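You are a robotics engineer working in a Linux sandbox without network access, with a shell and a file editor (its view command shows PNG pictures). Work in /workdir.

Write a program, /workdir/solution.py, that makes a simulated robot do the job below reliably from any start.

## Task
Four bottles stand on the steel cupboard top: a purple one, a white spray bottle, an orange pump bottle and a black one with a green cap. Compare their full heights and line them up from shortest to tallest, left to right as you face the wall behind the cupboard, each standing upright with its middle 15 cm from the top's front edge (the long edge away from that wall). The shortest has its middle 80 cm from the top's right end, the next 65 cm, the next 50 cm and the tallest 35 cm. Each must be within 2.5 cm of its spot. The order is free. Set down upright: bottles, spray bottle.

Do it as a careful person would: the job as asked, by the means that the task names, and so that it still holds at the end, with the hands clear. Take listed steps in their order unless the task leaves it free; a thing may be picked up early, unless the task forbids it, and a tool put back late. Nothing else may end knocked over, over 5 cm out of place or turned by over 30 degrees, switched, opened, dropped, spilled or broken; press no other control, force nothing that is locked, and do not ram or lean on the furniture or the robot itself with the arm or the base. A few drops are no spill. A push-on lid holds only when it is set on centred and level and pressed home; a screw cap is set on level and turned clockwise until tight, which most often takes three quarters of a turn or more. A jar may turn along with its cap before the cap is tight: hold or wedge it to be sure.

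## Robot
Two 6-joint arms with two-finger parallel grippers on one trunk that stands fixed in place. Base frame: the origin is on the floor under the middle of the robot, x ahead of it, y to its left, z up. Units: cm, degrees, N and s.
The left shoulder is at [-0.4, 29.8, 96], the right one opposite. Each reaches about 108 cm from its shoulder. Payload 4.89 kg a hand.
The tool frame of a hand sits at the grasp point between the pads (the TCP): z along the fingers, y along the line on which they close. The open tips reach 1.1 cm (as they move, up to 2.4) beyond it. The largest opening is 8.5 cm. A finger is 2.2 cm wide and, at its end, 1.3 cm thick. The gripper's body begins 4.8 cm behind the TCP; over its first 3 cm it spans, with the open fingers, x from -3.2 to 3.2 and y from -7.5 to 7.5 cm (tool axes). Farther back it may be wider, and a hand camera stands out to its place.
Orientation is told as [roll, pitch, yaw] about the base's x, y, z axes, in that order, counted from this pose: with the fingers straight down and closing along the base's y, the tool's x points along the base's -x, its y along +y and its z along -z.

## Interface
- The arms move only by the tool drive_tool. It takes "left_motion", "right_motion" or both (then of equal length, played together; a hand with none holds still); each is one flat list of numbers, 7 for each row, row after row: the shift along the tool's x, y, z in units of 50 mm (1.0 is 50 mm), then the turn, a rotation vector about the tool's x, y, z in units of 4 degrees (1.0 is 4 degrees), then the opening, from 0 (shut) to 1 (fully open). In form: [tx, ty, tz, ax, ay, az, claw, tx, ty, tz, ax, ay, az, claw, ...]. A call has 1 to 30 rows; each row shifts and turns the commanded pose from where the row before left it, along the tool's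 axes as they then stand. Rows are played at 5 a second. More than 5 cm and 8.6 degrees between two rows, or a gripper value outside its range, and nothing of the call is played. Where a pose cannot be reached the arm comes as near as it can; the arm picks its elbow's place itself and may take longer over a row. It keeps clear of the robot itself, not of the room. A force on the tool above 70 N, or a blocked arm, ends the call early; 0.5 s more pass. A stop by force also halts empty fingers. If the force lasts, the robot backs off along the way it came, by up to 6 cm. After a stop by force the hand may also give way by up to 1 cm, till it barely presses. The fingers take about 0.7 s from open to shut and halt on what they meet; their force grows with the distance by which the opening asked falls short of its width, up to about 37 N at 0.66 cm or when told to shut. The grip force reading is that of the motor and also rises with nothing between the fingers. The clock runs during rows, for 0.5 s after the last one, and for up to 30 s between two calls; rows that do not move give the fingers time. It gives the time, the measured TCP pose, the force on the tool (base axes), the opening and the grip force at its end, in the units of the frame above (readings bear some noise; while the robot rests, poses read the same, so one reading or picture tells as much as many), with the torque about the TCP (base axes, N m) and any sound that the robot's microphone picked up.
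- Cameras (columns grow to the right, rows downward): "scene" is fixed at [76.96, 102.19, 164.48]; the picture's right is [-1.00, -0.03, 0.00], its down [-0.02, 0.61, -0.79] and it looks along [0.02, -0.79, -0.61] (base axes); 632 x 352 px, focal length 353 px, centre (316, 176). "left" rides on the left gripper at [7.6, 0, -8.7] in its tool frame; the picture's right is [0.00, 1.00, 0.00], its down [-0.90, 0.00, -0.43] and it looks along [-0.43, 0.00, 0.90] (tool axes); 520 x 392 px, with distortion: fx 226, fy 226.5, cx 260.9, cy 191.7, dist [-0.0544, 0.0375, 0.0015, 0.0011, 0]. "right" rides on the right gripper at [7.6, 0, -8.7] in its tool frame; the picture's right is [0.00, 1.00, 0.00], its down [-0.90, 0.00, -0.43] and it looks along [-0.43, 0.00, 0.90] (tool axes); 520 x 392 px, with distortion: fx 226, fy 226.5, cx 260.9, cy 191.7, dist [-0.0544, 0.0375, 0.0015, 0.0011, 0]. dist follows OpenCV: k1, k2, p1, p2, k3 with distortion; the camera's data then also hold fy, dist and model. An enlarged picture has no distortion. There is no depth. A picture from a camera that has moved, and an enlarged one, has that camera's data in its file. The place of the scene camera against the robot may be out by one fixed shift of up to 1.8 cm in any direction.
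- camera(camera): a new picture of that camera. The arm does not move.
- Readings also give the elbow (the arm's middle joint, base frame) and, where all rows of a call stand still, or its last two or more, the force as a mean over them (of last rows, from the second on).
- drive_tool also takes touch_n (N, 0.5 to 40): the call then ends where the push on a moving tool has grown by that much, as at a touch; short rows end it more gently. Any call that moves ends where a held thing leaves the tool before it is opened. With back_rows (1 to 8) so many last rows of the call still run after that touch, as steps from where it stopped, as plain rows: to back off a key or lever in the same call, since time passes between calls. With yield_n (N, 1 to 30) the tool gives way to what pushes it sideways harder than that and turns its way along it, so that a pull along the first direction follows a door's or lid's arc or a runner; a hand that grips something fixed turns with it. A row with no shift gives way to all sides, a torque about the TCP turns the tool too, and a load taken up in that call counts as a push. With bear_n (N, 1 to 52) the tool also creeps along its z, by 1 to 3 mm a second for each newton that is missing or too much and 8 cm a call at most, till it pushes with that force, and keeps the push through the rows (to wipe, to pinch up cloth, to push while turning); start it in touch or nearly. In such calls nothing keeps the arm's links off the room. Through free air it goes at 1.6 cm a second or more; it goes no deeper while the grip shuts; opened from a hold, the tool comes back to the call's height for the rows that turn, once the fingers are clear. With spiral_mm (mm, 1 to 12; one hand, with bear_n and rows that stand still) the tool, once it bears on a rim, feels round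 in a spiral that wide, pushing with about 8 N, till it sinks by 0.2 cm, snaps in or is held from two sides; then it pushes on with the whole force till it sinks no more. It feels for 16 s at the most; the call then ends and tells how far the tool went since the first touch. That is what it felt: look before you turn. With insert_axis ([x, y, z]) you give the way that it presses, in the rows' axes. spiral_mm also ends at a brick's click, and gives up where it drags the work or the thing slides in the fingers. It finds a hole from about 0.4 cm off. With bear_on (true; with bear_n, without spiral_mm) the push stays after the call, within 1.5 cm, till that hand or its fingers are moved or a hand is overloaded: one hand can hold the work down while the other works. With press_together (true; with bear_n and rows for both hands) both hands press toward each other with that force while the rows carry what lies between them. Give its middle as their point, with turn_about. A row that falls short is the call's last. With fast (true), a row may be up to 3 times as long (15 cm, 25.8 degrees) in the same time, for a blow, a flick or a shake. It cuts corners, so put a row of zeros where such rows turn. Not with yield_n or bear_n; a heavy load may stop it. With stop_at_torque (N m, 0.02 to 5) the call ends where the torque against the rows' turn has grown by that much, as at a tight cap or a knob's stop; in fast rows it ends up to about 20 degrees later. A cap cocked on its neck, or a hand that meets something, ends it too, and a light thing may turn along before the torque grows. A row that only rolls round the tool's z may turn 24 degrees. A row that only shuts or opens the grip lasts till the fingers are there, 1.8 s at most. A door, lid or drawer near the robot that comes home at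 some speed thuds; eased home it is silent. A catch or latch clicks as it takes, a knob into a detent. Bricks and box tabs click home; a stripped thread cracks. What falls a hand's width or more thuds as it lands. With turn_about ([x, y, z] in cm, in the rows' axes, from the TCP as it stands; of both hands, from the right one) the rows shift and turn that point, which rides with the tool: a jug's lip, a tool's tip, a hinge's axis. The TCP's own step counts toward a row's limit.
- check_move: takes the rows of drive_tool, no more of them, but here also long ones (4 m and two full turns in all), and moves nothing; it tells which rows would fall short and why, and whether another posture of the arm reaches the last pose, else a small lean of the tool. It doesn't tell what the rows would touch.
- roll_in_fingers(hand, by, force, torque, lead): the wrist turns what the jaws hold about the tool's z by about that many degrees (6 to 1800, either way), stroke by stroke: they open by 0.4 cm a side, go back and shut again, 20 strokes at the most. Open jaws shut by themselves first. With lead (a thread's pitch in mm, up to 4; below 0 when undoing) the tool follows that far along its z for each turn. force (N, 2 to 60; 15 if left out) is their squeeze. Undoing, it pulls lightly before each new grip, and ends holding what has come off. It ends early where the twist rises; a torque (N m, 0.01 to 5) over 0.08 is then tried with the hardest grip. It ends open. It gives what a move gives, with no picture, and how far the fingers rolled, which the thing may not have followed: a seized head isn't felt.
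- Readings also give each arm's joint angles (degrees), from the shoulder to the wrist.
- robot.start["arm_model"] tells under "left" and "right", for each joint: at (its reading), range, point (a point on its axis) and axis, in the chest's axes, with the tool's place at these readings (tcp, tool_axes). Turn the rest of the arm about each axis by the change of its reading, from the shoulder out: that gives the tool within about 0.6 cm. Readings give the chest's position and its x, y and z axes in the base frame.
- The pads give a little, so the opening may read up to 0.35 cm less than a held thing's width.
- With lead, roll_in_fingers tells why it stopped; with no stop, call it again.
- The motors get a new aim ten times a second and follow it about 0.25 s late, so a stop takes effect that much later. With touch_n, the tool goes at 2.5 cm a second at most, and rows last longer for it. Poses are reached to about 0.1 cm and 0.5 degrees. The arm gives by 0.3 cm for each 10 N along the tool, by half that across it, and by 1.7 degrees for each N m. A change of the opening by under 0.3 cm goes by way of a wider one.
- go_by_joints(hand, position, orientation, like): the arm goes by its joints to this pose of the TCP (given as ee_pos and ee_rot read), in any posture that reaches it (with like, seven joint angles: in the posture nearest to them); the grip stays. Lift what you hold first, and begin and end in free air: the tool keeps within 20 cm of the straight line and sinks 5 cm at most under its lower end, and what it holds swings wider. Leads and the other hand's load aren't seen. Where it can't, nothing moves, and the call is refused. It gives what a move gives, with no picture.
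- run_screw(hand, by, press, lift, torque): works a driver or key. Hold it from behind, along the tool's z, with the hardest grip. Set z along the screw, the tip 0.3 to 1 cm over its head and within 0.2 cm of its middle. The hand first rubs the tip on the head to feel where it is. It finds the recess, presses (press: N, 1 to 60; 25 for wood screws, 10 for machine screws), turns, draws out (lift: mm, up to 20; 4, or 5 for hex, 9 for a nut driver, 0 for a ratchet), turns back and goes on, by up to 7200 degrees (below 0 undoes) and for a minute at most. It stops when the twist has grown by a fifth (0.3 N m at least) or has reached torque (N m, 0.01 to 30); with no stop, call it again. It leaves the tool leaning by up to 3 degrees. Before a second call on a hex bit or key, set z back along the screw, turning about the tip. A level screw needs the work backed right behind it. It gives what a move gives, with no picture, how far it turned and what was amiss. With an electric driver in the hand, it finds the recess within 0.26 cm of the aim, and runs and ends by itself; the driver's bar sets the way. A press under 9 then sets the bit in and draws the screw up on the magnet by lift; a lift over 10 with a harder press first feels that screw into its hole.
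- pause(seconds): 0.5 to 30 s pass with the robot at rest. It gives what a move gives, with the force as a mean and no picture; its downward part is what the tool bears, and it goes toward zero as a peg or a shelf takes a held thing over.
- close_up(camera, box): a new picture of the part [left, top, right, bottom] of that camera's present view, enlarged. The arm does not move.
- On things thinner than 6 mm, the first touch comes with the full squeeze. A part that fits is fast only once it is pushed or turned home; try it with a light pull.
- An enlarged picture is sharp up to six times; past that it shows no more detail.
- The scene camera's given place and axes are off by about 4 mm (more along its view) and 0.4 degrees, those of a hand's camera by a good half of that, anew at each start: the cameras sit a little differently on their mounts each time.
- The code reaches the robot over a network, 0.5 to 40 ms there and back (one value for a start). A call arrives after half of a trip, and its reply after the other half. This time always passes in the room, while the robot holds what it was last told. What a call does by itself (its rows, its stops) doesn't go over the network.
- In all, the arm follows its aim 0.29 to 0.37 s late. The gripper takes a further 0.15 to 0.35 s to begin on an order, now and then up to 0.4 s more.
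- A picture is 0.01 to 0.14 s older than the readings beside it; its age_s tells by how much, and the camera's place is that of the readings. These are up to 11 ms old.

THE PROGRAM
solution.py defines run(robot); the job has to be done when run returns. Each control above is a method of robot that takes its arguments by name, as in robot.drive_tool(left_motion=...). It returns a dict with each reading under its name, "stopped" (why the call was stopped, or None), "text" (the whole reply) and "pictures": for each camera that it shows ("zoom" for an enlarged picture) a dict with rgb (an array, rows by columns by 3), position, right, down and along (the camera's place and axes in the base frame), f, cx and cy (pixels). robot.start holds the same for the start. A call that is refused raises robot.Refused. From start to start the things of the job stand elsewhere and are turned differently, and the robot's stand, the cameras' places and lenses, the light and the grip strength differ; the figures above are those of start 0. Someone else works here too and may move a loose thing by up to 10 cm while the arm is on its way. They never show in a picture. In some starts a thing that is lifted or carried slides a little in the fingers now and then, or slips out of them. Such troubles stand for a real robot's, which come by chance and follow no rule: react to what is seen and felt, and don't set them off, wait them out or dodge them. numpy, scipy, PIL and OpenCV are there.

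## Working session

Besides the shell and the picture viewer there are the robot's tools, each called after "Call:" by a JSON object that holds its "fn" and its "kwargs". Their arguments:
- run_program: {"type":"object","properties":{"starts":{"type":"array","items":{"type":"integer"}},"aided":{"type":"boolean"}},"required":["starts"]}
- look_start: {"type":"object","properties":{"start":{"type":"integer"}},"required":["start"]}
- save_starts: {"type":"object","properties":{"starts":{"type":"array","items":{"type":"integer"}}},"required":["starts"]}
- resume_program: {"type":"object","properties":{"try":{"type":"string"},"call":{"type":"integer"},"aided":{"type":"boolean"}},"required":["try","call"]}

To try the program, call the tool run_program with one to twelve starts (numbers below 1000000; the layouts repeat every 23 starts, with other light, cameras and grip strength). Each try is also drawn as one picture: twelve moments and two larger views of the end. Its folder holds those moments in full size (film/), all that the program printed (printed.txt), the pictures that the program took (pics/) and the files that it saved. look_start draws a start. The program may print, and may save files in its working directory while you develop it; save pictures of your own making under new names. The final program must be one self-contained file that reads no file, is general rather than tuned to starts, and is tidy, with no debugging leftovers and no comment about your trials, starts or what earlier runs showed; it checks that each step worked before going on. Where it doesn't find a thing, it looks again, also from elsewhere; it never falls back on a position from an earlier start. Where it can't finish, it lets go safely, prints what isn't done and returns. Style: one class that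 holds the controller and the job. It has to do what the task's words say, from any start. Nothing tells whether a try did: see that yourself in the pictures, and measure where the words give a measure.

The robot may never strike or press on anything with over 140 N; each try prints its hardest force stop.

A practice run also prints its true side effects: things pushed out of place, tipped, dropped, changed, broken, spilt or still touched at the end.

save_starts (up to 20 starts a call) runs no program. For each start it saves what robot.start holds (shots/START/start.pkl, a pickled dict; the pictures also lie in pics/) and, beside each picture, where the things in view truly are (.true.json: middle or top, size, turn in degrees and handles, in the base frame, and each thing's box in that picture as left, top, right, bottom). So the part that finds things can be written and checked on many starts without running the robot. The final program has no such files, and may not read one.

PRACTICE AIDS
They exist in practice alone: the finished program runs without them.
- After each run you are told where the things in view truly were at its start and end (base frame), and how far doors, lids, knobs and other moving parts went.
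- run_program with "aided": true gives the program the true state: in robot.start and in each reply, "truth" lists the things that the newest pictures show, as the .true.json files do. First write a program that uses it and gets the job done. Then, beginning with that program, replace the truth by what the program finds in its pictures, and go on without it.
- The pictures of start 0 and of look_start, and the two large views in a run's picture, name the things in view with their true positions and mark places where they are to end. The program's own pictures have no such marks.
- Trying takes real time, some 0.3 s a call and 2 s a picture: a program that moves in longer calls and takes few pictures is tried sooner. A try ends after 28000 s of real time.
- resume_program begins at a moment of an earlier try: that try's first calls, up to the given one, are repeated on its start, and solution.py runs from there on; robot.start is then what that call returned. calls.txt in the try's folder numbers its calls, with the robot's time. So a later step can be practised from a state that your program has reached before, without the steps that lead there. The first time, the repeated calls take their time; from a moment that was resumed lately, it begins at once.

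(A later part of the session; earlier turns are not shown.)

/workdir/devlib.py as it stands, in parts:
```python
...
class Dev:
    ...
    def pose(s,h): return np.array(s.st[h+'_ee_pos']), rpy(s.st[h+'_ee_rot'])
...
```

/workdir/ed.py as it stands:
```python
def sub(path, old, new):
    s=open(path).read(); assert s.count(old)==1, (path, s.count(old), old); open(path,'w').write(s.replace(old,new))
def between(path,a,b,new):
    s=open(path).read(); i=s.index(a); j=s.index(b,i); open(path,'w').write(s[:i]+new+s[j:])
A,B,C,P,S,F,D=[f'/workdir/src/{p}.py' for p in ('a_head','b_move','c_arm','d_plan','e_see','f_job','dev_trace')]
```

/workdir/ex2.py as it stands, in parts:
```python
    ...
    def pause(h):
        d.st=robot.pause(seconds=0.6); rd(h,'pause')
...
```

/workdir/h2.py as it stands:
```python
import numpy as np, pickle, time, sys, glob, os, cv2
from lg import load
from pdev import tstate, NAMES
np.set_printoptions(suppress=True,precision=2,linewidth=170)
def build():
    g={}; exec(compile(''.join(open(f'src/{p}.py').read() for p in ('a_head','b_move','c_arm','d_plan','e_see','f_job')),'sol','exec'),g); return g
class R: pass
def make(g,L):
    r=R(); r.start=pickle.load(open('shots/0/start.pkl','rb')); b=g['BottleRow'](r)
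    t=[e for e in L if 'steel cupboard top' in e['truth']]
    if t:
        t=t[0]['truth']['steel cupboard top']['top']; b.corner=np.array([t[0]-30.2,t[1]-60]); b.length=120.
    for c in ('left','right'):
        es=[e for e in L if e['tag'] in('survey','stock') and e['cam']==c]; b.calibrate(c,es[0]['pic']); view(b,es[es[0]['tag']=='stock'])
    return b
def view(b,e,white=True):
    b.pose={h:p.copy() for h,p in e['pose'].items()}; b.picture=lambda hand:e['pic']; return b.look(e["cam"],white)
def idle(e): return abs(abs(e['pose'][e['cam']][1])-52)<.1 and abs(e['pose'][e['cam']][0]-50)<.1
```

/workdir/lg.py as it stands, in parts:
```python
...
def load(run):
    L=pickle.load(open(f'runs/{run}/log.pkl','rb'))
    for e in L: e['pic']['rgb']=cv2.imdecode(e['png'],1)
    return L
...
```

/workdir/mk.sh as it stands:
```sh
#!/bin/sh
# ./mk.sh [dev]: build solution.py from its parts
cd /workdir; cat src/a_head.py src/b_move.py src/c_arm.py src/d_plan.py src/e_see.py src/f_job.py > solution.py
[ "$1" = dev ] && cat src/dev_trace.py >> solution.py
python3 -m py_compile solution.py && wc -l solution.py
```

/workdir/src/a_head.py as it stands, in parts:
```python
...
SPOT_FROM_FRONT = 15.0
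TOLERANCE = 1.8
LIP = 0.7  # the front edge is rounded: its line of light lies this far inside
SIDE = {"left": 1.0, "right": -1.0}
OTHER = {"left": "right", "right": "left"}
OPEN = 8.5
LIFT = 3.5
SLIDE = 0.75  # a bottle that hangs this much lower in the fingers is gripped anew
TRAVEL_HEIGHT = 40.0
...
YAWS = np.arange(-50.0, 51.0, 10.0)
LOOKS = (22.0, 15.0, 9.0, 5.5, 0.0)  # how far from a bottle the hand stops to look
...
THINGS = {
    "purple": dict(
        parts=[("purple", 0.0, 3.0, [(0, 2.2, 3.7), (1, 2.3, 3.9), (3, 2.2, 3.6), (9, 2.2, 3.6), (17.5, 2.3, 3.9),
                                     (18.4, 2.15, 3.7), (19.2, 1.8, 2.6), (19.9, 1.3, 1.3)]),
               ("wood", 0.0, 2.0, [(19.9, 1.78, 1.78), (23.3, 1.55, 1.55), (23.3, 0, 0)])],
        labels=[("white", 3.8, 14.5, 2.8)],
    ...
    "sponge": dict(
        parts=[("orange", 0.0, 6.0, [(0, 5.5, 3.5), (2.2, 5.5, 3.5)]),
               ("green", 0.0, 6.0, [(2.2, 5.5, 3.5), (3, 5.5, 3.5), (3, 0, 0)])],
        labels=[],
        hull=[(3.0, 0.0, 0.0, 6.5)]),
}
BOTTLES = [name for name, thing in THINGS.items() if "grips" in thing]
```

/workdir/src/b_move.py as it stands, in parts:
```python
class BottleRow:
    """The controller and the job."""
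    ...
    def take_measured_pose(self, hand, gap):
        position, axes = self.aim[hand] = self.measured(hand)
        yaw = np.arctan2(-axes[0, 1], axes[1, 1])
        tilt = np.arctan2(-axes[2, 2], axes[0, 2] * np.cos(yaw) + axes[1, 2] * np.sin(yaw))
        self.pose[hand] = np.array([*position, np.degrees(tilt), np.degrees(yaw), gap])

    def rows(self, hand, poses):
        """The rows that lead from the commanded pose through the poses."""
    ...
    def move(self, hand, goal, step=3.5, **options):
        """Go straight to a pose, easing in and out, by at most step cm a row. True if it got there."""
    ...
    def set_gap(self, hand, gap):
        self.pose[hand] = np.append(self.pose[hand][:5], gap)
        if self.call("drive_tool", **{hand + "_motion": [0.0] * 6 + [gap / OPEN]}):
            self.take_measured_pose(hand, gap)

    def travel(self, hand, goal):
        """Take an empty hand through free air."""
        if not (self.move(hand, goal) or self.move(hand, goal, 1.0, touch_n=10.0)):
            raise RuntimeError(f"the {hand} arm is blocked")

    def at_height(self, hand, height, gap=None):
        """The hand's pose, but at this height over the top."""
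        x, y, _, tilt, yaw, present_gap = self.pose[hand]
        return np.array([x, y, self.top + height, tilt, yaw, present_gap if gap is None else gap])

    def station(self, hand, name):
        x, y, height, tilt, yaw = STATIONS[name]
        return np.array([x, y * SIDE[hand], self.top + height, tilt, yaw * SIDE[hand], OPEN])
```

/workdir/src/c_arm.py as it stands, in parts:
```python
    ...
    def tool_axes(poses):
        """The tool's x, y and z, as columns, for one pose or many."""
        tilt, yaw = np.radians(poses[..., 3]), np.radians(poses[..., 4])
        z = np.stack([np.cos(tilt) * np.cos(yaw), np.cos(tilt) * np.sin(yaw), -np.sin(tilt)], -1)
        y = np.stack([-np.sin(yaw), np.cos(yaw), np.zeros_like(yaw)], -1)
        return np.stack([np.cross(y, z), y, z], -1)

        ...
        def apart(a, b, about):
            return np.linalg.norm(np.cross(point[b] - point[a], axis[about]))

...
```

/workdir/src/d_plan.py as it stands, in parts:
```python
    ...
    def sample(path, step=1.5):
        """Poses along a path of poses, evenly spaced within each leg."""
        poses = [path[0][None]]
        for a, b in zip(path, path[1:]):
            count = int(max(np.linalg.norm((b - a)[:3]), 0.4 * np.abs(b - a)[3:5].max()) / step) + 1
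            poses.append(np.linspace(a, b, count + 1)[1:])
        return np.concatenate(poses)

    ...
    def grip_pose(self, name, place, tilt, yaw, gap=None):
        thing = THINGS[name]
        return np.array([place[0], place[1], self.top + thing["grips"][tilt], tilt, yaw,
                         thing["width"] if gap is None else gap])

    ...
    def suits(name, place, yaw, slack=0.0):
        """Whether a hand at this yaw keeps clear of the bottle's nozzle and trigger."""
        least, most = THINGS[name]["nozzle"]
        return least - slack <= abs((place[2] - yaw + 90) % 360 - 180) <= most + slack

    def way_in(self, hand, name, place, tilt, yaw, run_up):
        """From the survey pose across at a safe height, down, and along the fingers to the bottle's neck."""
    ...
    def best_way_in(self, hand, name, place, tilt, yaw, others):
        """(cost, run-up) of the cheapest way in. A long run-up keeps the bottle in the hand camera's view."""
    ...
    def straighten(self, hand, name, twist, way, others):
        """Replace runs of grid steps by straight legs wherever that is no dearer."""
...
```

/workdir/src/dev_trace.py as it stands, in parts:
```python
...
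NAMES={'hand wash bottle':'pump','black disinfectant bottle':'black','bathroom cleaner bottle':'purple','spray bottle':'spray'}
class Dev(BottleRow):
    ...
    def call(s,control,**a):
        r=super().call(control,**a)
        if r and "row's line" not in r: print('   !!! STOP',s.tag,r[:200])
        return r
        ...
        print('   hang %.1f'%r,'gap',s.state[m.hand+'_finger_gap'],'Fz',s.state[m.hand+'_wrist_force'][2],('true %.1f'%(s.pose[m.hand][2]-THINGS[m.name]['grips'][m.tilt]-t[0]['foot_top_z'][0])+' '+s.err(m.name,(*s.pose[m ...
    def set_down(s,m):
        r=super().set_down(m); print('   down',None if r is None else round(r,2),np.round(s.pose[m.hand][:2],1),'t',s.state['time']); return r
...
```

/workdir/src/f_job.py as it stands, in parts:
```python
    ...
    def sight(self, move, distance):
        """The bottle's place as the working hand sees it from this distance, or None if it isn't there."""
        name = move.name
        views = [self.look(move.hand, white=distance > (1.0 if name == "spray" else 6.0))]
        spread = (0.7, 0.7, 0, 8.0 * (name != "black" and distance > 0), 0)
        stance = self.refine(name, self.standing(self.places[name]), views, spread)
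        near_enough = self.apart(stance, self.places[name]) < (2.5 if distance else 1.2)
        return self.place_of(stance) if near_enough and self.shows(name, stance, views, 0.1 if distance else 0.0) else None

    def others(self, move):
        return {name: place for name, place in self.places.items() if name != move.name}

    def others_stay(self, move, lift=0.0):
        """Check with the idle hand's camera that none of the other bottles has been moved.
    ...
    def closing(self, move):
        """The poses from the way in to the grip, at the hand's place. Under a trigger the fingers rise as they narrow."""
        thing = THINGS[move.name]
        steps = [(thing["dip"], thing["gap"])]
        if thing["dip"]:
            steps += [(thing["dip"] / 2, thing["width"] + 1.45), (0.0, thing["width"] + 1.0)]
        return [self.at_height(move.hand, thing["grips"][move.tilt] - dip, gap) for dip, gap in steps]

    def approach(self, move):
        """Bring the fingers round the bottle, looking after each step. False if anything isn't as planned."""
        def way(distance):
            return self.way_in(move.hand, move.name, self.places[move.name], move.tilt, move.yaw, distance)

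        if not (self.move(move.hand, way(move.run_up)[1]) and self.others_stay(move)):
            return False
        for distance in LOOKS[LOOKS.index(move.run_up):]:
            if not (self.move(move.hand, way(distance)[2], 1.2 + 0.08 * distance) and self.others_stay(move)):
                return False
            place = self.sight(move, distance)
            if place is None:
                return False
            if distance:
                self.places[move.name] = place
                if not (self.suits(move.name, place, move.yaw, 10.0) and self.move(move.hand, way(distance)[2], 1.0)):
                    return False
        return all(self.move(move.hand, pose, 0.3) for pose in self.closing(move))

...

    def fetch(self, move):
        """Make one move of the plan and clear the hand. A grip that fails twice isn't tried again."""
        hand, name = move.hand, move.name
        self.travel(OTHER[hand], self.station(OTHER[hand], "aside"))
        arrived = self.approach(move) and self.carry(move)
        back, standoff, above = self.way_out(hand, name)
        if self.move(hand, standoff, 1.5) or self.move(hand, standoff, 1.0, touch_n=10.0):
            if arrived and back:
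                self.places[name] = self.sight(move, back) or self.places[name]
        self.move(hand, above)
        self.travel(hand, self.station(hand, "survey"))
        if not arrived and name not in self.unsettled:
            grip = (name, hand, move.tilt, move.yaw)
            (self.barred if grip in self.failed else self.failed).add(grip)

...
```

View /tmp/a.png

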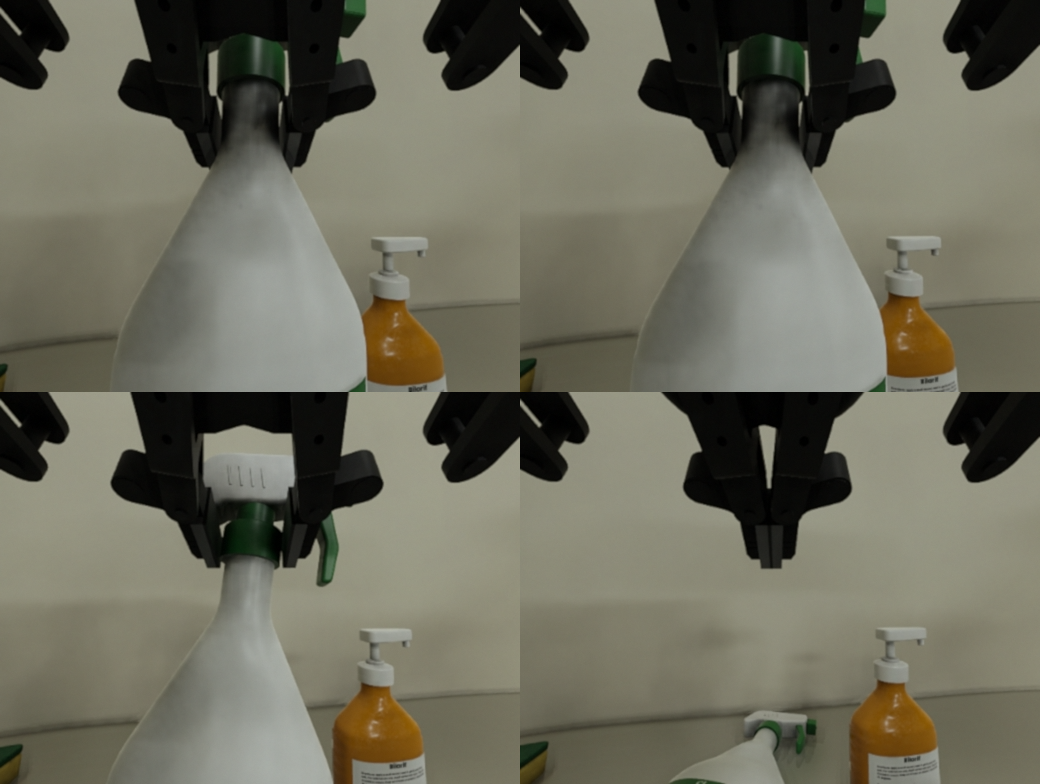

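```bash
cd /workdir && python3 - <<'E'
import cv2,numpy as np,glob,json
fs=['runs/019_start2/pics/%s_right.png'%n for n in ('023','035','048','060')]+['runs/019_start9/pics/%s_right.png'%n for n in ('023','035')]
ims=[cv2.imread(f)[::-1,::-1] for f in fs]
for f in fs: print(f,json.load(open(f[:-4]+'.json')).get('position'))
cv2.imwrite('/tmp/a.png',np.vstack([np.hstack(ims[:3]),np.hstack(ims[3:])]))
E
```

```text
runs/019_start2/pics/023_right.png [75.87, 8.3, 103.8]
runs/019_start2/pics/035_right.png [66.89, 8.38, 100.61]
runs/019_start2/pics/048_right.png [66.22, 10.78, 103.61]
runs/019_start2/pics/060_right.png [57.36, 10.89, 100.57]
runs/019_start9/pics/023_right.png [70.85, 12.89, 103.97]
runs/019_start9/pics/035_right.png [62.07, 13.1, 100.77]
```

View /tmp/a.png

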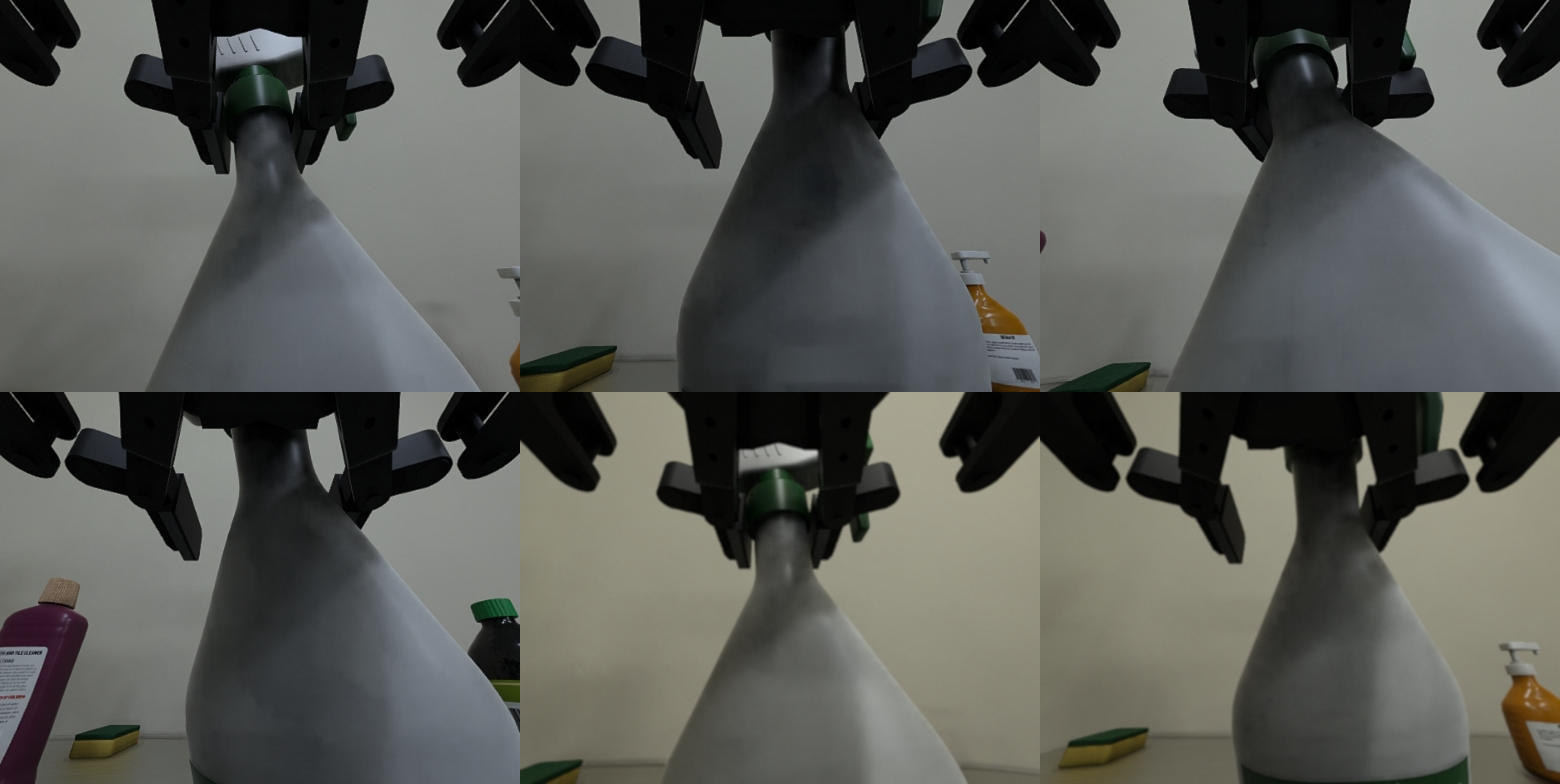

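```bash
cd /workdir && cat > solution.py <<'E'
import numpy as np, cv2
from scipy.spatial.transform import Rotation
def run(robot):
    s=robot.start
    A=Rotation.from_euler('xyz',s['left_ee_rot'],degrees=True).as_matrix()*[-1,1,-1]
    d=np.array([-1.0,-0.1,0])@A/5
    def show(p):
        t=[t for t in p.get('truth',[]) if t['name']=='spray bottle']
        print(p['time'],p['left_ee_pos'],p['left_finger_gap'],p['left_grasp_force'],p['left_wrist_force'],p['stopped'],t and (t[0]['centre'],t[0]['tilt'],t[0]['yaw']))
    r=robot.drive_tool(left_motion=[*map(float,d*0.8),0,0,0,0]*8); show(r)
    for i in range(12):
        r=robot.drive_tool(left_motion=[*map(float,d*0.12),0,0,0,0]); show(r)
        if r['left_grasp_force']<24 or r['left_finger_gap']>3.2 or r['stopped']: break
    for i in range(16):
        show(robot.camera(camera='left' if i%2==0 else 'right'))
    show(robot.pause(seconds=1.5)); show(robot.camera(camera='left'))
    print((' '*99+chr(10))*40)
E
```

```text
(no output)
```

Call:
{"fn": "resume_program", "kwargs": {"try": "017_start505", "call": 159, "aided": true}}

```text
start 505: the program crashed; ended at 271 s after 14 calls; force stops 0; side effects: spray is still touched; picture: runs/020_start505/film.png
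truly, at the start (base frame, cm): hand wash bottle middle [99.1, 11.3, 96.8], turned 90.0 degrees; steel cupboard top top [89.2, 5.0, 90.0], turned -90.0 degrees; black disinfectant bottle middle [94.2, -24.1, 99.5], turned -139.0 degrees; bathroom cleaner bottle middle [75.8, 37.5, 101.5], turned 90.0 degrees; spray bottle middle [107.1, 15.7, 103.5], turned 90.0 degrees; bottle cap middle [75.8, 37.5, 111.6], turned 90.0 degrees
truly, at the end (base frame, cm): hand wash bottle middle [99.1, 11.3, 96.8], turned 90.0 degrees; steel cupboard top top [89.2, 5.0, 90.0], turned -90.0 degrees; black disinfectant bottle middle [73.6, 10.0, 99.5], turned -138.0 degrees; bathroom cleaner bottle middle [74.2, -5.1, 101.5], turned 90.0 degrees; spray bottle middle [90.0, 24.1, 107.1], turned 90.0 degrees; spray bottle trigger middle [89.9, 20.3, 116.1], turned to -0.0 degrees (shut 0.0, open 20.0); hand wash bottle pump middle [99.1, 10.3, 105.8], slid to -0.0 (shut 0.0, open 1.3); bottle cap middle [73.6, 10.0, 108.4], turned -138.0 degrees; bottle cap middle [74.2, -5.1, 111.6], turned 90.0 degrees; sponge middle [106.2, 50.0, 91.6]
truly, parts that move: spray bottle trigger turns from 0 (shut) to 20 (open) degrees: -0 at the start, -0 to -0 on the way, -0 at the end; hand wash bottle pump slides from 0 (shut) to 13 (open) mm: -0 at the start, -0 to -0 on the way, -0 at the end
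260.1 [91.55, 24.34, 112.45] 3.03 28.9 [0.3, 0.5, -7.4] None ([91.3, 24.2, 107.0], 1, 90.0)
261.0 [91.4, 24.36, 112.54] 3.03 28.8 [-0.1, -0.5, -8.3] None ([91.2, 24.2, 107.1], 1, 90.0)
261.9 [91.36, 24.35, 112.56] 3.03 29.3 [-0.2, 0.5, -7.9] None ([91.1, 24.2, 107.1], 1, 90.0)
262.8 [91.22, 24.31, 112.55] 3.03 28.9 [-0.3, -0.5, -6.4] None ([91.0, 24.2, 107.1], 1, 90.0)
263.7 [91.09, 24.31, 112.48] 3.03 28.8 [0.0, -0.1, -8.0] None ([90.9, 24.2, 107.0], 1, 90.0)
264.6 [91.04, 24.3, 112.5] 3.03 28.8 [0.0, -0.9, -8.0] None ([90.8, 24.1, 107.1], 1, 90.0)
265.4 [90.89, 24.31, 112.55] 3.03 28.6 [-0.2, -0.1, -7.8] None ([90.7, 24.1, 107.1], 1, 90.0)
266.3 [90.76, 24.28, 112.56] 3.03 28.2 [0.1, -0.6, -7.6] None ([90.5, 24.1, 107.1], 1, 90.0)
267.2 [90.62, 24.29, 112.47] 3.03 29.5 [-0.4, 0.1, -8.4] None ([90.4, 24.1, 107.0], 1, 90.0)
268.1 [90.58, 24.27, 112.5] 3.03 29.1 [-0.8, -0.4, -7.9] None ([90.4, 24.1, 107.1], 1, 90.0)
269.0 [90.35, 24.24, 112.52] 3.03 28.6 [-0.5, -1.5, -7.7] None ([90.1, 24.1, 107.1], 1, 90.0)
269.9 [90.36, 24.24, 112.53] 3.03 28.6 [-0.8, 0.0, -6.6] None ([90.1, 24.1, 107.1], 1, 90.0)
270.8 [90.16, 24.25, 112.56] 3.03 28.6 [-0.5, -0.3, -7.5] None ([90.0, 24.1, 107.1], 1, 90.0)
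Traceback (most recent call last):
  File "solution.py", line 15, in run
    show(robot.camera(camera='left' if i%2==0 else 'right'))
    ~~~~^^^^^^^^^^^^^^^^^^^^^^^^^^^^^^^^^^^^^^^^^^^^^^^^^^^^
  File "solution.py", line 9, in show
    print(p['time'],p['left_ee_pos'],p['left_finger_gap'],p['left_grasp_force'],p['left_wrist_force'],p['stopped'],t and (t[0]['centre'],t[0]['tilt'],t[0]['yaw']))
          ~^^^^^^^^
KeyError: 'time'
```

```bash
cd /workdir && grep -v '^ *$' runs/020_start505/printed.txt | cut -c1-200
```

```text
260.1 [91.55, 24.34, 112.45] 3.03 28.9 [0.3, 0.5, -7.4] None ([91.3, 24.2, 107.0], 1, 90.0)
261.0 [91.4, 24.36, 112.54] 3.03 28.8 [-0.1, -0.5, -8.3] None ([91.2, 24.2, 107.1], 1, 90.0)
261.9 [91.36, 24.35, 112.56] 3.03 29.3 [-0.2, 0.5, -7.9] None ([91.1, 24.2, 107.1], 1, 90.0)
262.8 [91.22, 24.31, 112.55] 3.03 28.9 [-0.3, -0.5, -6.4] None ([91.0, 24.2, 107.1], 1, 90.0)
263.7 [91.09, 24.31, 112.48] 3.03 28.8 [0.0, -0.1, -8.0] None ([90.9, 24.2, 107.0], 1, 90.0)
264.6 [91.04, 24.3, 112.5] 3.03 28.8 [0.0, -0.9, -8.0] None ([90.8, 24.1, 107.1], 1, 90.0)
265.4 [90.89, 24.31, 112.55] 3.03 28.6 [-0.2, -0.1, -7.8] None ([90.7, 24.1, 107.1], 1, 90.0)
266.3 [90.76, 24.28, 112.56] 3.03 28.2 [0.1, -0.6, -7.6] None ([90.5, 24.1, 107.1], 1, 90.0)
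267.2 [90.62, 24.29, 112.47] 3.03 29.5 [-0.4, 0.1, -8.4] None ([90.4, 24.1, 107.0], 1, 90.0)
268.1 [90.58, 24.27, 112.5] 3.03 29.1 [-0.8, -0.4, -7.9] None ([90.4, 24.1, 107.1], 1, 90.0)
269.0 [90.35, 24.24, 112.52] 3.03 28.6 [-0.5, -1.5, -7.7] None ([90.1, 24.1, 107.1], 1, 90.0)
269.9 [90.36, 24.24, 112.53] 3.03 28.6 [-0.8, 0.0, -6.6] None ([90.1, 24.1, 107.1], 1, 90.0)
270.8 [90.16, 24.25, 112.56] 3.03 28.6 [-0.5, -0.3, -7.5] None ([90.0, 24.1, 107.1], 1, 90.0)
Traceback (most recent call last):
  File "solution.py", line 15, in run
    show(robot.camera(camera='left' if i%2==0 else 'right'))
    ~~~~^^^^^^^^^^^^^^^^^^^^^^^^^^^^^^^^^^^^^^^^^^^^^^^^^^^^
  File "solution.py", line 9, in show
    print(p['time'],p['left_ee_pos'],p['left_finger_gap'],p['left_grasp_force'],p['left_wrist_force'],p['stopped'],t and (t[0]['centre'],t[0]['tilt'],t[0]['yaw']))
          ~^^^^^^^^
KeyError: 'time'
```

```bash
cd /workdir && cat > src/exp3.py <<'E'

class Exp(Dev):
    def true(s,n):
        return [s.T[k] for k,v in NAMES.items() if v==n][0]
    def true_place(s,n):
        t=s.true(n); return (t['centre'][0],t['centre'][1],(t['yaw']-90.0+180)%360-180 if n!='black' else 0.0)
    def upd(s,rep):
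        for t in rep.get('truth',[]): s.T[t['name']]=t
    def call(s,control,**a):
        r=BottleRow.call(s,control,**a); s.upd(s.state); s.stop=r
        if r and "row's line" not in r: print('   !!! STOP',r[:120])
        return r
    def st(s,tag):
        t=s.true(s.name); h=s.hand; p=np.array(s.state[h+'_ee_pos'])
        print('   %-8s z %.1f gap %.2f %2.0f F %s | rel %s foot %.1f tilt %d yaw %d trig %s %s'%(tag,p[2]-90,s.state[h+'_finger_gap'],s.state[h+'_grasp_force'],s.state[h+'_wrist_force'],np.round(t['centre'][:2]-p[:2],1),t['foot_top_z'][0]-90,t['tilt'],t['yaw'],np.round(s.T['spray bottle trigger']['centre']-p,1) if 'spray bottle trigger' in s.T else '','STOP' if s.stop else ''))
    def take(s,name,tilt,deep=0.0):
        s.places={n:s.true_place(n) for n in BOTTLES}; place=s.places[name]; others={k:v for k,v in s.places.items() if k!=name}
        opts=[(s.best_way_in(h,name,place,tilt,y,others)[0]+abs(y-place[2])*3-50*(h==s.hand),h,y) for h in SIDE for y in YAWS if s.suits(name,place,y)]
        if not opts or min(opts)[0]>2000: print('NOWAY',name,tilt); return None
        _,hand,yaw=min(opts); m=SimpleNamespace(name=name,hand=hand,tilt=tilt,yaw=yaw)
        if s.hand!=hand:
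            if s.hand: s.move(s.hand,s.at_height(s.hand,40)); s.move(s.hand,s.station(s.hand,'survey'))
            s.travel(OTHER[hand],s.station(OTHER[hand],'aside'))
        place=(place[0]+deep*np.cos(np.radians(yaw)),place[1]+deep*np.sin(np.radians(yaw)),place[2])
        way=s.way_in(hand,name,place,tilt,yaw,9.0)
        if s.hand!=hand or s.name!=name: s.move(hand,s.at_height(hand,40)); s.move(hand,way[1])
        s.move(hand,way[2])
        if s.hand!=hand or s.name!=name: s.upd(s.robot.camera(camera=hand))
        s.hand,s.name=hand,name
        s.move(hand,way[3],1.5)
        for p in s.closing(m): s.move(hand,p,0.3)
        s.set_gap(hand,0.0); s.w=s.state[hand+'_finger_gap']; return m
    def slip(s,ang,speed=0.5,shut=0.0):
        hand=s.hand; d=speed*np.array([np.cos(np.radians(ang)),np.sin(np.radians(ang)),0,0,0,0])
        poses=s.pose[hand]+np.outer(np.arange(1,8),d); poses[:,5]=shut; poses[4:7,5]=s.w+0.25
        s.call('drive_tool',**s.rows(hand,poses)); s.take_measured_pose(hand,shut); s.st('loose')
        s.set_gap(hand,shut); s.st('reshut')
    def back(s):
        s.move(s.hand,s.pose[s.hand]-9*np.append(s.tool_axes(s.pose[s.hand])[:,2],np.zeros(3)),1.5); s.call('pause',seconds=1.0); s.st('out')
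        return s.true(s.name)['tilt']<3
    def begin(s):
        s.hand=s.name=None
        for h in SIDE: s.travel(h,s.at_height(h,45))
        for h in SIDE: s.travel(h,s.station(h,'survey')); s.upd(s.robot.camera(camera=h))
        top=s.T['steel cupboard top']['top']; s.corner=np.array([top[0]-30.2,top[1]-60]); s.length=120.
def run(robot):
    try: e=Exp(robot); e.begin(); script(e)
    except Exception: print(traceback.format_exc())
    print((' '*99+chr(10))*40)
E
cat > ex.sh <<'E'
#!/bin/sh
cd /workdir; ./mk.sh dev >/dev/null; cat src/exp3.py - >> solution.py; python3 -m py_compile solution.py
E
chmod +x ex.sh; ./ex.sh <<'E'
def script(s):
    for lift,speed in ((1.0,0),(1.5,0),(2.0,0),(2.5,0),(3.5,0),(2.0,0.5)):
        print('LIFT',lift,speed); m=s.take('spray',3); h=s.hand; s.st('grip')
        s.move(h,s.at_height(h,18.8+lift),0.8); s.st('lifted'); s.slip(180,speed)
        if lift in(2.0,): s.robot.close_up(camera=h,box=[130,150,390,346])
        s.set_gap(h,3.8); s.st('slack')
        s.move(h,s.closing(m)[-1],0.4,touch_n=12.); s.st('lowered')
        for p in reversed(s.closing(m)[:-1]): s.move(h,p,0.3); s.st('opening')
        if not s.back(): break
E
```

```text
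(no output)
```

Call:
{"fn": "run_program", "kwargs": {"starts": [2], "aided": true}}

```text
start 2: the program ran to its end; ended at 65 s after 37 calls; force stops 0; side effects: spray is still touched; spray trigger is still touched; picture: runs/021_start2/film.png
truly, at the start (base frame, cm): hand wash bottle middle [101.6, -19.6, 96.8], turned 90.0 degrees; steel cupboard top top [84.2, 5.0, 90.0], turned -90.0 degrees; black disinfectant bottle middle [81.5, -15.6, 99.5], turned 72.0 degrees; bathroom cleaner bottle middle [85.0, 36.8, 101.5], turned 90.0 degrees; spray bottle middle [89.0, 8.4, 103.5], turned 90.0 degrees; bottle cap middle [81.5, -15.6, 108.4], turned 72.0 degrees; bottle cap middle [85.0, 36.8, 111.6], turned 90.0 degrees
truly, at the end (base frame, cm): hand wash bottle middle [101.6, -19.6, 96.8], turned 90.0 degrees; steel cupboard top top [84.2, 5.0, 90.0], turned -90.0 degrees; black disinfectant bottle middle [81.5, -15.6, 99.5], turned 72.0 degrees; bathroom cleaner bottle middle [85.0, 36.8, 101.5], turned 90.0 degrees; spray bottle middle [81.5, 9.7, 103.0], turned 92.0 degrees; spray bottle trigger middle [77.2, 5.9, 110.9], turned to -0.0 degrees (shut 0.0, open 20.0); bottle cap middle [81.5, -15.6, 108.4], turned 72.0 degrees; bottle cap middle [85.0, 36.8, 111.6], turned 90.0 degrees; hand wash bottle pump middle [101.6, -20.6, 105.8], slid to -0.0 (shut 0.0, open 1.3); sponge middle [105.0, 37.5, 91.6]
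truly, parts that move: spray bottle trigger turns from 0 (shut) to 20 (open) degrees: -0 at the start, -0 to -0 on the way, -0 at the end; hand wash bottle pump slides from 0 (shut) to 13 (open) mm: -0 at the start, -0 to -0 on the way, -0 at the end
```

```bash
cd /workdir && grep -v '^ *$' runs/021_start2/printed.txt | cut -c1-200
```

```text
LIFT 1.0 0
   grip     z 18.9 gap 3.06 23 F [0.2, 2.4, 2.4] | rel [ 0.  -0.2] foot 0.0 tilt 1 yaw 90 trig [ 0.1 -4.   3.6] 
   lifted   z 19.7 gap 3.06 22 F [-0.1, 0.4, -7.2] | rel [ 0.  -0.2] foot 0.8 tilt 1 yaw 90 trig [ 0.  -4.   3.6] 
   loose    z 19.9 gap 3.35  1 F [-0.5, 1.7, 0.5] | rel [ 0.1 -0.1] foot 0.0 tilt 0 yaw 90 trig [ 0.1 -3.8  2.6] 
   reshut   z 19.8 gap 3.24 23 F [0.1, 1.7, 0.6] | rel [ 0.1 -0.2] foot 0.0 tilt 0 yaw 90 trig [ 0.1 -3.9  2.7] 
   slack    z 19.9 gap 3.80  0 F [-0.6, -0.6, -0.3] | rel [ 0.  -0.1] foot 0.0 tilt 0 yaw 90 trig [ 0.  -3.7  2.6] 
   lowered  z 18.8 gap 3.80  0 F [-0.6, -0.4, -0.3] | rel [ 0.  -0.1] foot 0.0 tilt 0 yaw 90 trig [ 0.  -3.7  3.7] 
   opening  z 18.2 gap 4.19  0 F [0.2, -0.2, -0.2] | rel [ 0.1 -0.1] foot 0.0 tilt 0 yaw 90 trig [ 0.1 -3.7  4.3] 
   opening  z 17.7 gap 6.42  0 F [0.1, 0.5, 0.6] | rel [ 0.  -0.1] foot 0.0 tilt 0 yaw 90 trig [ 0.  -3.7  4.8] 
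   out      z 18.1 gap 6.42  0 F [-0.6, 0.6, -0.1] | rel [ 9.1 -0.1] foot 0.0 tilt 0 yaw 90 trig [ 9.1 -3.7  4.4] 
LIFT 1.5 0
   grip     z 18.9 gap 3.08 22 F [0.1, 1.7, 1.5] | rel [-0.  -0.2] foot 0.0 tilt 1 yaw 90 trig [ 0.1 -4.   3.6] 
   lifted   z 20.2 gap 3.24 23 F [-0.3, 0.1, -7.8] | rel [-0.2  0.2] foot 0.1 tilt 4 yaw 86 trig [-0.3 -4.   2.5] 
   loose    z 20.3 gap 3.36  1 F [-0.6, 2.1, 0.6] | rel [-0.3  0.4] foot -0.2 tilt 5 yaw 86 trig [-0.5 -4.   2.1] 
   reshut   z 20.4 gap 3.29 23 F [0.3, 1.5, 0.5] | rel [-0.3  0.4] foot -0.2 tilt 5 yaw 86 trig [-0.5 -4.   2. ] 
   slack    z 20.3 gap 3.83  1 F [0.4, 2.0, -0.6] | rel [-0.4  0.6] foot -0.2 tilt 4 yaw 86 trig [-0.6 -3.7  2.2] 
   lowered  z 19.0 gap 3.87  2 F [0.8, 3.8, 5.0] | rel [-0.4  0.4] foot -0.2 tilt 4 yaw 86 trig [-0.7 -3.9  3.5] 
   opening  z 18.4 gap 4.28  2 F [0.6, 3.4, 7.3] | rel [-0.5  0.3] foot -0.2 tilt 5 yaw 86 trig [-0.7 -4.1  4. ] 
   opening  z 17.7 gap 6.46  1 F [1.1, 4.5, 4.9] | rel [-0.7  1. ] foot -0.1 tilt 3 yaw 86 trig [-1.1 -3.   4.8] 
   out      z 18.1 gap 6.45  0 F [-0.2, 0.4, -0.7] | rel [1.5 1.4] foot -0.3 tilt 29 yaw 92 trig [-2.8 -2.4  2.8] 
```

```bash
cd /workdir && cp -r src src_v017 && python3 - <<'E'
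from ed import *
sub(A,'LIFT = 3.5\n','LIFT = 1.5  # low enough that a bottle that slips lands on its foot between the fingers\n')
sub(A,'TOLERANCE = 1.8','TOLERANCE = 1.4')
sub(A,'''        parts=[("orange", 0.0, 6.0, [(0, 5.5, 3.5), (2.2, 5.5, 3.5)]),
               ("green", 0.0, 6.0, [(2.2, 5.5, 3.5), (3, 5.5, 3.5), (3, 0, 0)])],
        labels=[],
        hull=[(3.0, 0.0, 0.0, 6.5)]),''','''        parts=[("orange", 0.0, 6.0, [(0, 3.5, 5.5), (2.2, 3.5, 5.5)]),
               ("green", 0.0, 6.0, [(2.2, 3.5, 5.5), (3, 3.5, 5.5), (3, 0, 0)])],
        labels=[],
        hull=[(3.0, -2.8, 2.8, 3.9)]),''')
sub(F,'''        near_enough = self.apart(stance, self.places[name]) < (2.5 if distance else 1.2)
''','''        near_enough = self.apart(stance, self.places[name]) < 2.5
''')
between(F,'    def approach(self, move):','    def fetch(self, move):','''    def line_up(self, move, distance):
        """Look at the bottle from this distance and put the fingers in line with it. False if it isn't there."""
        place = self.sight(move, distance)
        if place is None or not self.suits(move.name, place, move.yaw, 15.0):
            return False
        if distance or self.apart(place, self.pose[move.hand]) > 0.6:
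            self.places[move.name] = place
        return self.move(move.hand, self.way_to(move, distance)[2], 1.0)

    def way_to(self, move, distance):
        return self.way_in(move.hand, move.name, self.places[move.name], move.tilt, move.yaw, distance)

    def approach(self, move):
        """Bring the fingers round the bottle, looking after each step. False if anything isn't as planned."""
        return self.move(move.hand, self.way_to(move, move.run_up)[1]) and self.others_stay(move) and all(
            self.move(move.hand, self.way_to(move, distance)[2], 1.2 + 0.08 * distance)
            and self.others_stay(move) and self.line_up(move, distance)
            for distance in LOOKS[LOOKS.index(move.run_up):])

    def held_place(self, hand, twist):
        x, y, _, _, yaw, _ = map(float, self.pose[hand])
        return x, y, yaw + twist

    def grip(self, move):
        """Shut the fingers. True if they hold something as wide as the bottle."""
        if not all(self.move(move.hand, pose, 0.3) for pose in self.closing(move)):
            return False
        self.set_gap(move.hand, 0.0)
        return abs(self.state[move.hand + "_finger_gap"] - THINGS[move.name]["width"]) < 1.1

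    def holds(self, hand):
        self.call("pause", seconds=1.0)
        return self.state[hand + "_finger_gap"] > 1.5

    def set_down(self, move):
        """Lower the bottle till the top bears it. Returns how far it had slid, or None if it has left the fingers."""
        hand, height = move.hand, THINGS[move.name]["grips"][move.tilt]
        if self.holds(hand):
            self.move(hand, self.at_height(hand, height - 1.5), 0.3, touch_n=2.0)
        return self.pose[hand][2] - self.top - height if self.holds(hand) else None

    def give_way(self, hand):
        """Follow a bottle that leans on one of the slack fingers till it stands free."""
        sideways = self.tool_axes(self.pose[hand])[:, 1]
        for _ in range(8):
            self.call("pause", seconds=1.0)
            push = self.state[hand + "_wrist_force"] @ sideways
            if abs(push) < 0.8:
                break
            self.move(hand, self.pose[hand] + np.append(0.3 * np.sign(push) * sideways, np.zeros(3)))

    def let_go(self, move):
        """Slacken the fingers, then bring them to the height and the opening with which they came in."""
        self.set_gap(move.hand, self.closing(move)[-1][5])
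        self.give_way(move.hand)
        for pose in reversed(self.closing(move)):
            self.move(move.hand, pose, 0.3, touch_n=12.0)
        self.give_way(move.hand)

    def carry(self, move):
        """Grip the bottle, carry it low over the top to its target and set it down. True if it stands there.

        Whenever it slides, it is set down, gripped anew and carried on.
        """
        hand, name = move.hand, move.name
        twist = self.places[name][2] - move.yaw
        start = self.grip_pose(name, self.places[name], move.tilt, move.yaw)
        legs = list(self.sample(self.straighten(hand, name, twist, [start] + move.carry, self.others(move)), 14.0)[1:])
        for _ in range(8):
            if not self.grip(move):
                self.let_go(move)
                break
            self.unsettled.add(name)
            hang, clear = self.hang(move, twist), True
            steady = self.move(hand, self.at_height(hand, THINGS[name]["grips"][move.tilt] + LIFT), 0.5)
            while steady and legs:
                self.places[name] = self.held_place(hand, twist)
                clear = self.others_stay(move, LIFT)
                steady = (clear and self.hang(move, twist) < hang + SLIDE
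                          and self.move(hand, np.append(legs[0][:5] + [0, 0, LIFT, 0, 0], 0.0), 1.0, touch_n=2.0))
                legs = legs[1:] if steady else legs
            slid = self.set_down(move)
            if slid is not None:
                self.let_go(move)
            self.places[name], move.yaw = self.held_place(hand, twist), self.pose[hand][4]
            if slid is None:
                print(f"The {name} bottle has slipped out of the fingers.")
                return False
            if slid < SLIDE:
                self.unsettled.discard(name)
            if not (clear and (legs or name in self.unsettled)):
                break
            print(f"The {name} bottle has slid in the fingers by {slid:.1f} cm; gripping it anew.")
            if not self.line_up(move, 0.0):
                return False
            legs = legs or [move.carry[-1]]
        return not legs

''')
s=open(D).read()
s=s.replace('''    def set_down(s,m):''','''    def st(s,tag,h):
        t=[s.T[k] for k,v in NAMES.items() if v==s.held and k in s.T]
        if t: t=t[0]; p=np.array(s.state[h+'_ee_pos']); print('   %-8s z %.1f gap %.2f F %s | rel %s foot %.1f tilt %d yaw %d'%(tag,p[2]-90,s.state[h+'_finger_gap'],s.state[h+'_wrist_force'],np.round(t['centre'][:2]-p[:2],1),t['foot_top_z'][0]-90,t['tilt'],t['yaw']))
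    def give_way(s,h):
        p=s.pose[h].copy(); super().give_way(h); s.st('gave %.1f'%np.linalg.norm((s.pose[h]-p)[:2]),h)
    def set_down(s,m):''')
s=s.replace('''        r=super().call(control,**a)
''','''        r=super().call(control,**a); s.upd(s.state)
''')
open(D,'w').write(s)
E
cat > src/inject.py <<'E'

class Inject(Dev):
    """Practice only: loosens the grip during some carry legs."""
    rng=None
    def move(s,hand,goal,step=3.5,**o):
        if s.tag.startswith('carry') and o.get('touch_n')==2.0 and step==1.0:
            s.rng=s.rng or np.random.default_rng(int(s.robot.start['left_ee_pos'][0]*100)); s.count=getattr(s,'count',{})
            way=goal-s.pose[hand]; L=np.linalg.norm(way[:2])
            if L>5 and s.count.get(s.held,0)<NSLIP[s.held] and s.rng.random()<0.75:
                s.count[s.held]=s.count.get(s.held,0)+1; start=s.pose[hand]
                super().move(hand,start+way*s.rng.uniform(0,1-4.2/L),step,**o)
                poses=s.pose[hand]+np.outer(np.arange(1,8),way*0.5/L); poses[:,5]=0; poses[4:7,5]=min(s.state[hand+'_finger_gap']+0.3,8.5)
                s.call('drive_tool',**s.rows(hand,poses)); s.take_measured_pose(hand,0.0); s.st('LOOSE %d'%np.degrees(np.arctan2(way[1],way[0])),hand)
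                s.set_gap(hand,0.0); s.st('reshut',hand); return False
        return super().move(hand,goal,step,**o)
NSLIP=dict(spray=4,purple=2,black=1,pump=1)
Dev=Inject
E
cat plantest.py; (python3 plantest.py 0 > /tmp/p0.txt 2>&1 & python3 plantest.py 1 > /tmp/p1.txt 2>&1; wait); cat /tmp/p0.txt /tmp/p1.txt | cut -c1-200
```

```text
from h2 import *
import json,resource
g=build(); BOTTLES=g['BOTTLES']
def mk(s):
    r=R(); r.start=pickle.load(open(f'shots/{s}/start.pkl','rb')); p=g['BottleRow'](r)
    T={t['name']:t for t in json.load(open(f'shots/{s}/pics/000_scene.true.json'))['things']}
    top=T['steel cupboard top']['top']; p.corner=np.array([top[0]-30.2,top[1]-60]); p.length=120.
    p.places={NAMES[n]:(t['centre'][0],t['centre'][1],0.) for n,t in T.items() if n in NAMES}; p.places['sponge']=p.spot(108,52)
    p.goals={n:p.spot(a) for n,a in zip(['pump','black','purple','spray'],g['SPOTS_FROM_RIGHT'])}
    return p
def report(p,tag):
    t=time.time(); moves=p.plan(BOTTLES); t=time.time()-t
    places=dict(p.places); out=[]; worst=9
    for m in moves:
        n=m.name; others={k:v for k,v in places.items() if k!=n}; tw=places[n][2]-m.yaw; target=(*m.carry[-1][:2],0.)
        path=p.straighten(m.hand,n,tw,[p.grip_pose(n,places[n],m.tilt,m.yaw)]+m.carry,others)
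        c1=p.clearance(m.hand,p.sample(p.way_in(m.hand,n,places[n],m.tilt,m.yaw,m.run_up)),others).min()
        c2=p.carry_clearance(m.hand,n,tw,p.sample(path),others).min()
        L=sum(np.linalg.norm((b-a)[:2]) for a,b in zip(path,path[1:])); places[n]=target
        p.places=places; p.pose[m.hand]=p.way_in(m.hand,n,target,m.tilt,path[-1][4],0)[3]; back,so,ab=p.way_out(m.hand,n)
        c3=min(p.clearance(m.hand,p.sample([p.pose[m.hand],so]),others).min(),p.clearance(m.hand,p.sample([so,ab,p.station(m.hand,'survey')]),places).min())
        worst=min(worst,c1,c2,c3)
        out.append(f"{n[:3]}{'' if p.apart(target,p.goals[n])<.1 else '*'} {m.hand[0]}{m.tilt} y{m.yaw:.0f}>{path[-1][4]:.0f} r{m.run_up:.0f}/{back:.0f} L{L:.0f} c{min(c1,c2,c3):.1f}")
    ok=all(p.apart(places[n],p.goals[n])<.1 for n in BOTTLES)
    print(tag,'OK' if ok else 'FAIL',f'{t:.0f}s w{worst:.1f} |','|'.join(out),flush=True)
if __name__=='__main__':
    for s in range(int(sys.argv[1]),23,2): report(mk(s),s)
    print(resource.getrusage(resource.RUSAGE_SELF).ru_maxrss//1024)
0 OK 4s w2.5 | pum l38 y0>0 r22/22 L37 c3.8|spr r3 y-10>-10 r22/22 L38 c2.5|pur l32 y0>0 r22/22 L66 c2.6|bla r58 y-20>-20 r22/22 L62 c3.2
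2 OK 8s w1.9 | pum r38 y30>30 r22/22 L84 c2.1|spr r3 y0>0 r22/15 L37 c3.5|bla l58 y-50>-50 r22/22 L29 c1.9|pur l58 y0>0 r22/22 L46 c3.4
4 OK 7s w1.9 | spr l3 y-10>-10 r22/22 L55 c3.2|pum l38 y-10>-10 r22/22 L31 c3.6|pur l32 y0>0 r22/22 L40 c2.8|bla r32 y40>20 r22/22 L93 c1.9
6 OK 6s w2.2 | spr r3 y0>0 r22/15 L10 c2.2|pum l38 y0>0 r22/22 L29 c3.1|pur l45 y0>0 r22/22 L32 c3.1|bla r32 y0>0 r22/22 L66 c2.4
8 OK 5s w2.4 | pum l38 y0>0 r22/22 L21 c3.8|bla l32 y0>0 r22/22 L31 c2.6|pur l32 y0>0 r22/22 L79 c3.0|spr l3 y-20>-20 r22/22 L99 c2.4
10 OK 4s w2.4 | spr r3 y0>0 r22/22 L20 c3.5|pur l32 y0>0 r22/22 L50 c4.1|pum r38 y10>10 r22/15 L102 c3.2|bla r32 y0>0 r22/22 L84 c2.4
12 OK 4s w2.4 | pum l38 y0>0 r22/22 L31 c3.8|bla r32 y0>0 r22/22 L43 c4.9|pur l58 y0>0 r22/22 L47 c3.4|spr l3 y-30>-20 r22/22 L108 c2.4
14 OK 3s w2.4 | spr r3 y0>0 r22/22 L31 c3.5|pur l32 y0>0 r22/22 L33 c4.1|bla r32 y0>0 r22/22 L66 c2.4|pum r38 y0>10 r22/15 L94 c2.7
16 OK 5s w1.7 | bla r32 y0>0 r22/22 L28 c2.3|pum r38 y0>0 r22/22 L53 c2.7|spr l3 y-10>-10 r22/15 L91 c1.7|pur l45 y0>0 r22/22 L59 c3.8
18 OK 8s w1.8 | spr l3 y-20>-20 r22/22 L43 c3.4|pur l32 y0>0 r22/22 L40 c4.1|pum l38 y-20>-20 r22/22 L40 c3.8|bla r32 y10>10 r22/22 L54 c1.8
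20 OK 10s w2.4 | bla r58 y0>0 r22/22 L33 c2.8|spr l3 y-20>-20 r22/22 L69 c2.4|pum r38 y10>10 r22/22 L47 c2.5|pur l45 y0>0 r22/22 L53 c3.7
22 OK 7s w1.3 | bla r32 y0>0 r22/22 L40 c9.8|pur l32 y0>0 r22/22 L49 c2.7|spr l22 y-10>-10 r22/22 L94 c1.3|pum l38 y-30>-30 r22/22 L30 c3.2
162
1 OK 5s w1.7 | pum l38 y0>0 r22/22 L37 c3.8|bla r32 y0>0 r22/22 L46 c4.9|spr l3 y-30>-30 r22/22 L103 c2.4|pur l32 y0>0 r22/22 L57 c1.7
3 OK 12s w2.7 | bla r32 y0>0 r22/22 L34 c8.6|pum r38 y0>0 r22/22 L62 c2.7|pur* r45 y0>0 r22/22 L51 c3.4|spr r3 y10>0 r22/15 L40 c3.2|pur r32 y-10>-10 r22/22 L45 c3.6
5 OK 5s w2.7 | pur l32 y0>0 r22/22 L36 c8.4|pum r38 y10>10 r22/22 L52 c3.7|spr r3 y10>10 r22/15 L14 c2.7|bla r58 y0>0 r22/22 L54 c2.7
7 FAIL 47s w2.4 | bla l32 y0>0 r22/22 L27 c4.3|pum r38 y10>10 r22/15 L54 c2.4|spr l3 y-30>-30 r9/22 L116 c2.4
9 OK 11s w2.0 | bla r32 y0>0 r22/22 L34 c4.9|pur l32 y0>0 r22/22 L47 c3.0|spr* l3 y-30>-20 r22/22 L25 c2.0|pum r38 y10>10 r22/22 L79 c2.4|spr l3 y-10>-10 r22/15 L84 c2.4
11 OK 8s w2.4 | pum r38 y10>10 r22/22 L58 c3.4|spr r3 y-10>-10 r22/22 L34 c3.5|pur l45 y0>0 r22/22 L43 c3.7|bla r32 y0>0 r22/22 L70 c2.4
13 OK 5s w2.4 | pum l38 y0>0 r22/22 L15 c3.8|pur l32 y0>0 r22/22 L38 c4.5|bla r58 y0>0 r22/22 L55 c3.2|spr l3 y-20>-20 r22/22 L105 c2.4
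15 OK 5s w2.4 | spr r3 y0>0 r22/22 L11 c3.5|pum r38 y30>30 r22/22 L85 c3.0|bla r20 y50>50 r22/22 L89 c2.4|pur l45 y0>0 r22/22 L49 c3.4
17 OK 19s w2.4 | pum l38 y-30>-30 r22/22 L33 c3.0|bla* r32 y-10>-10 r22/22 L14 c4.1|spr l3 y-20>-20 r22/22 L25 c3.6|pur l32 y0>0 r15/22 L57 c2.9|bla r32 y-10>-10 r22/22 L59 c2.4
19 OK 5s w1.7 | pum l38 y0>0 r22/22 L48 c3.8|spr r3 y10>10 r22/15 L40 c1.7|pur l32 y0>0 r22/22 L52 c3.0|bla r32 y0>0 r22/22 L69 c2.4
21 OK 8s w1.0 | pum l38 y0>0 r22/22 L10 c3.8|bla r32 y0>0 r22/22 L29 c4.9|pur l58 y0>0 r22/22 L50 c3.4|spr l3 y-30>-20 r22/22 L110 c1.0
230
```

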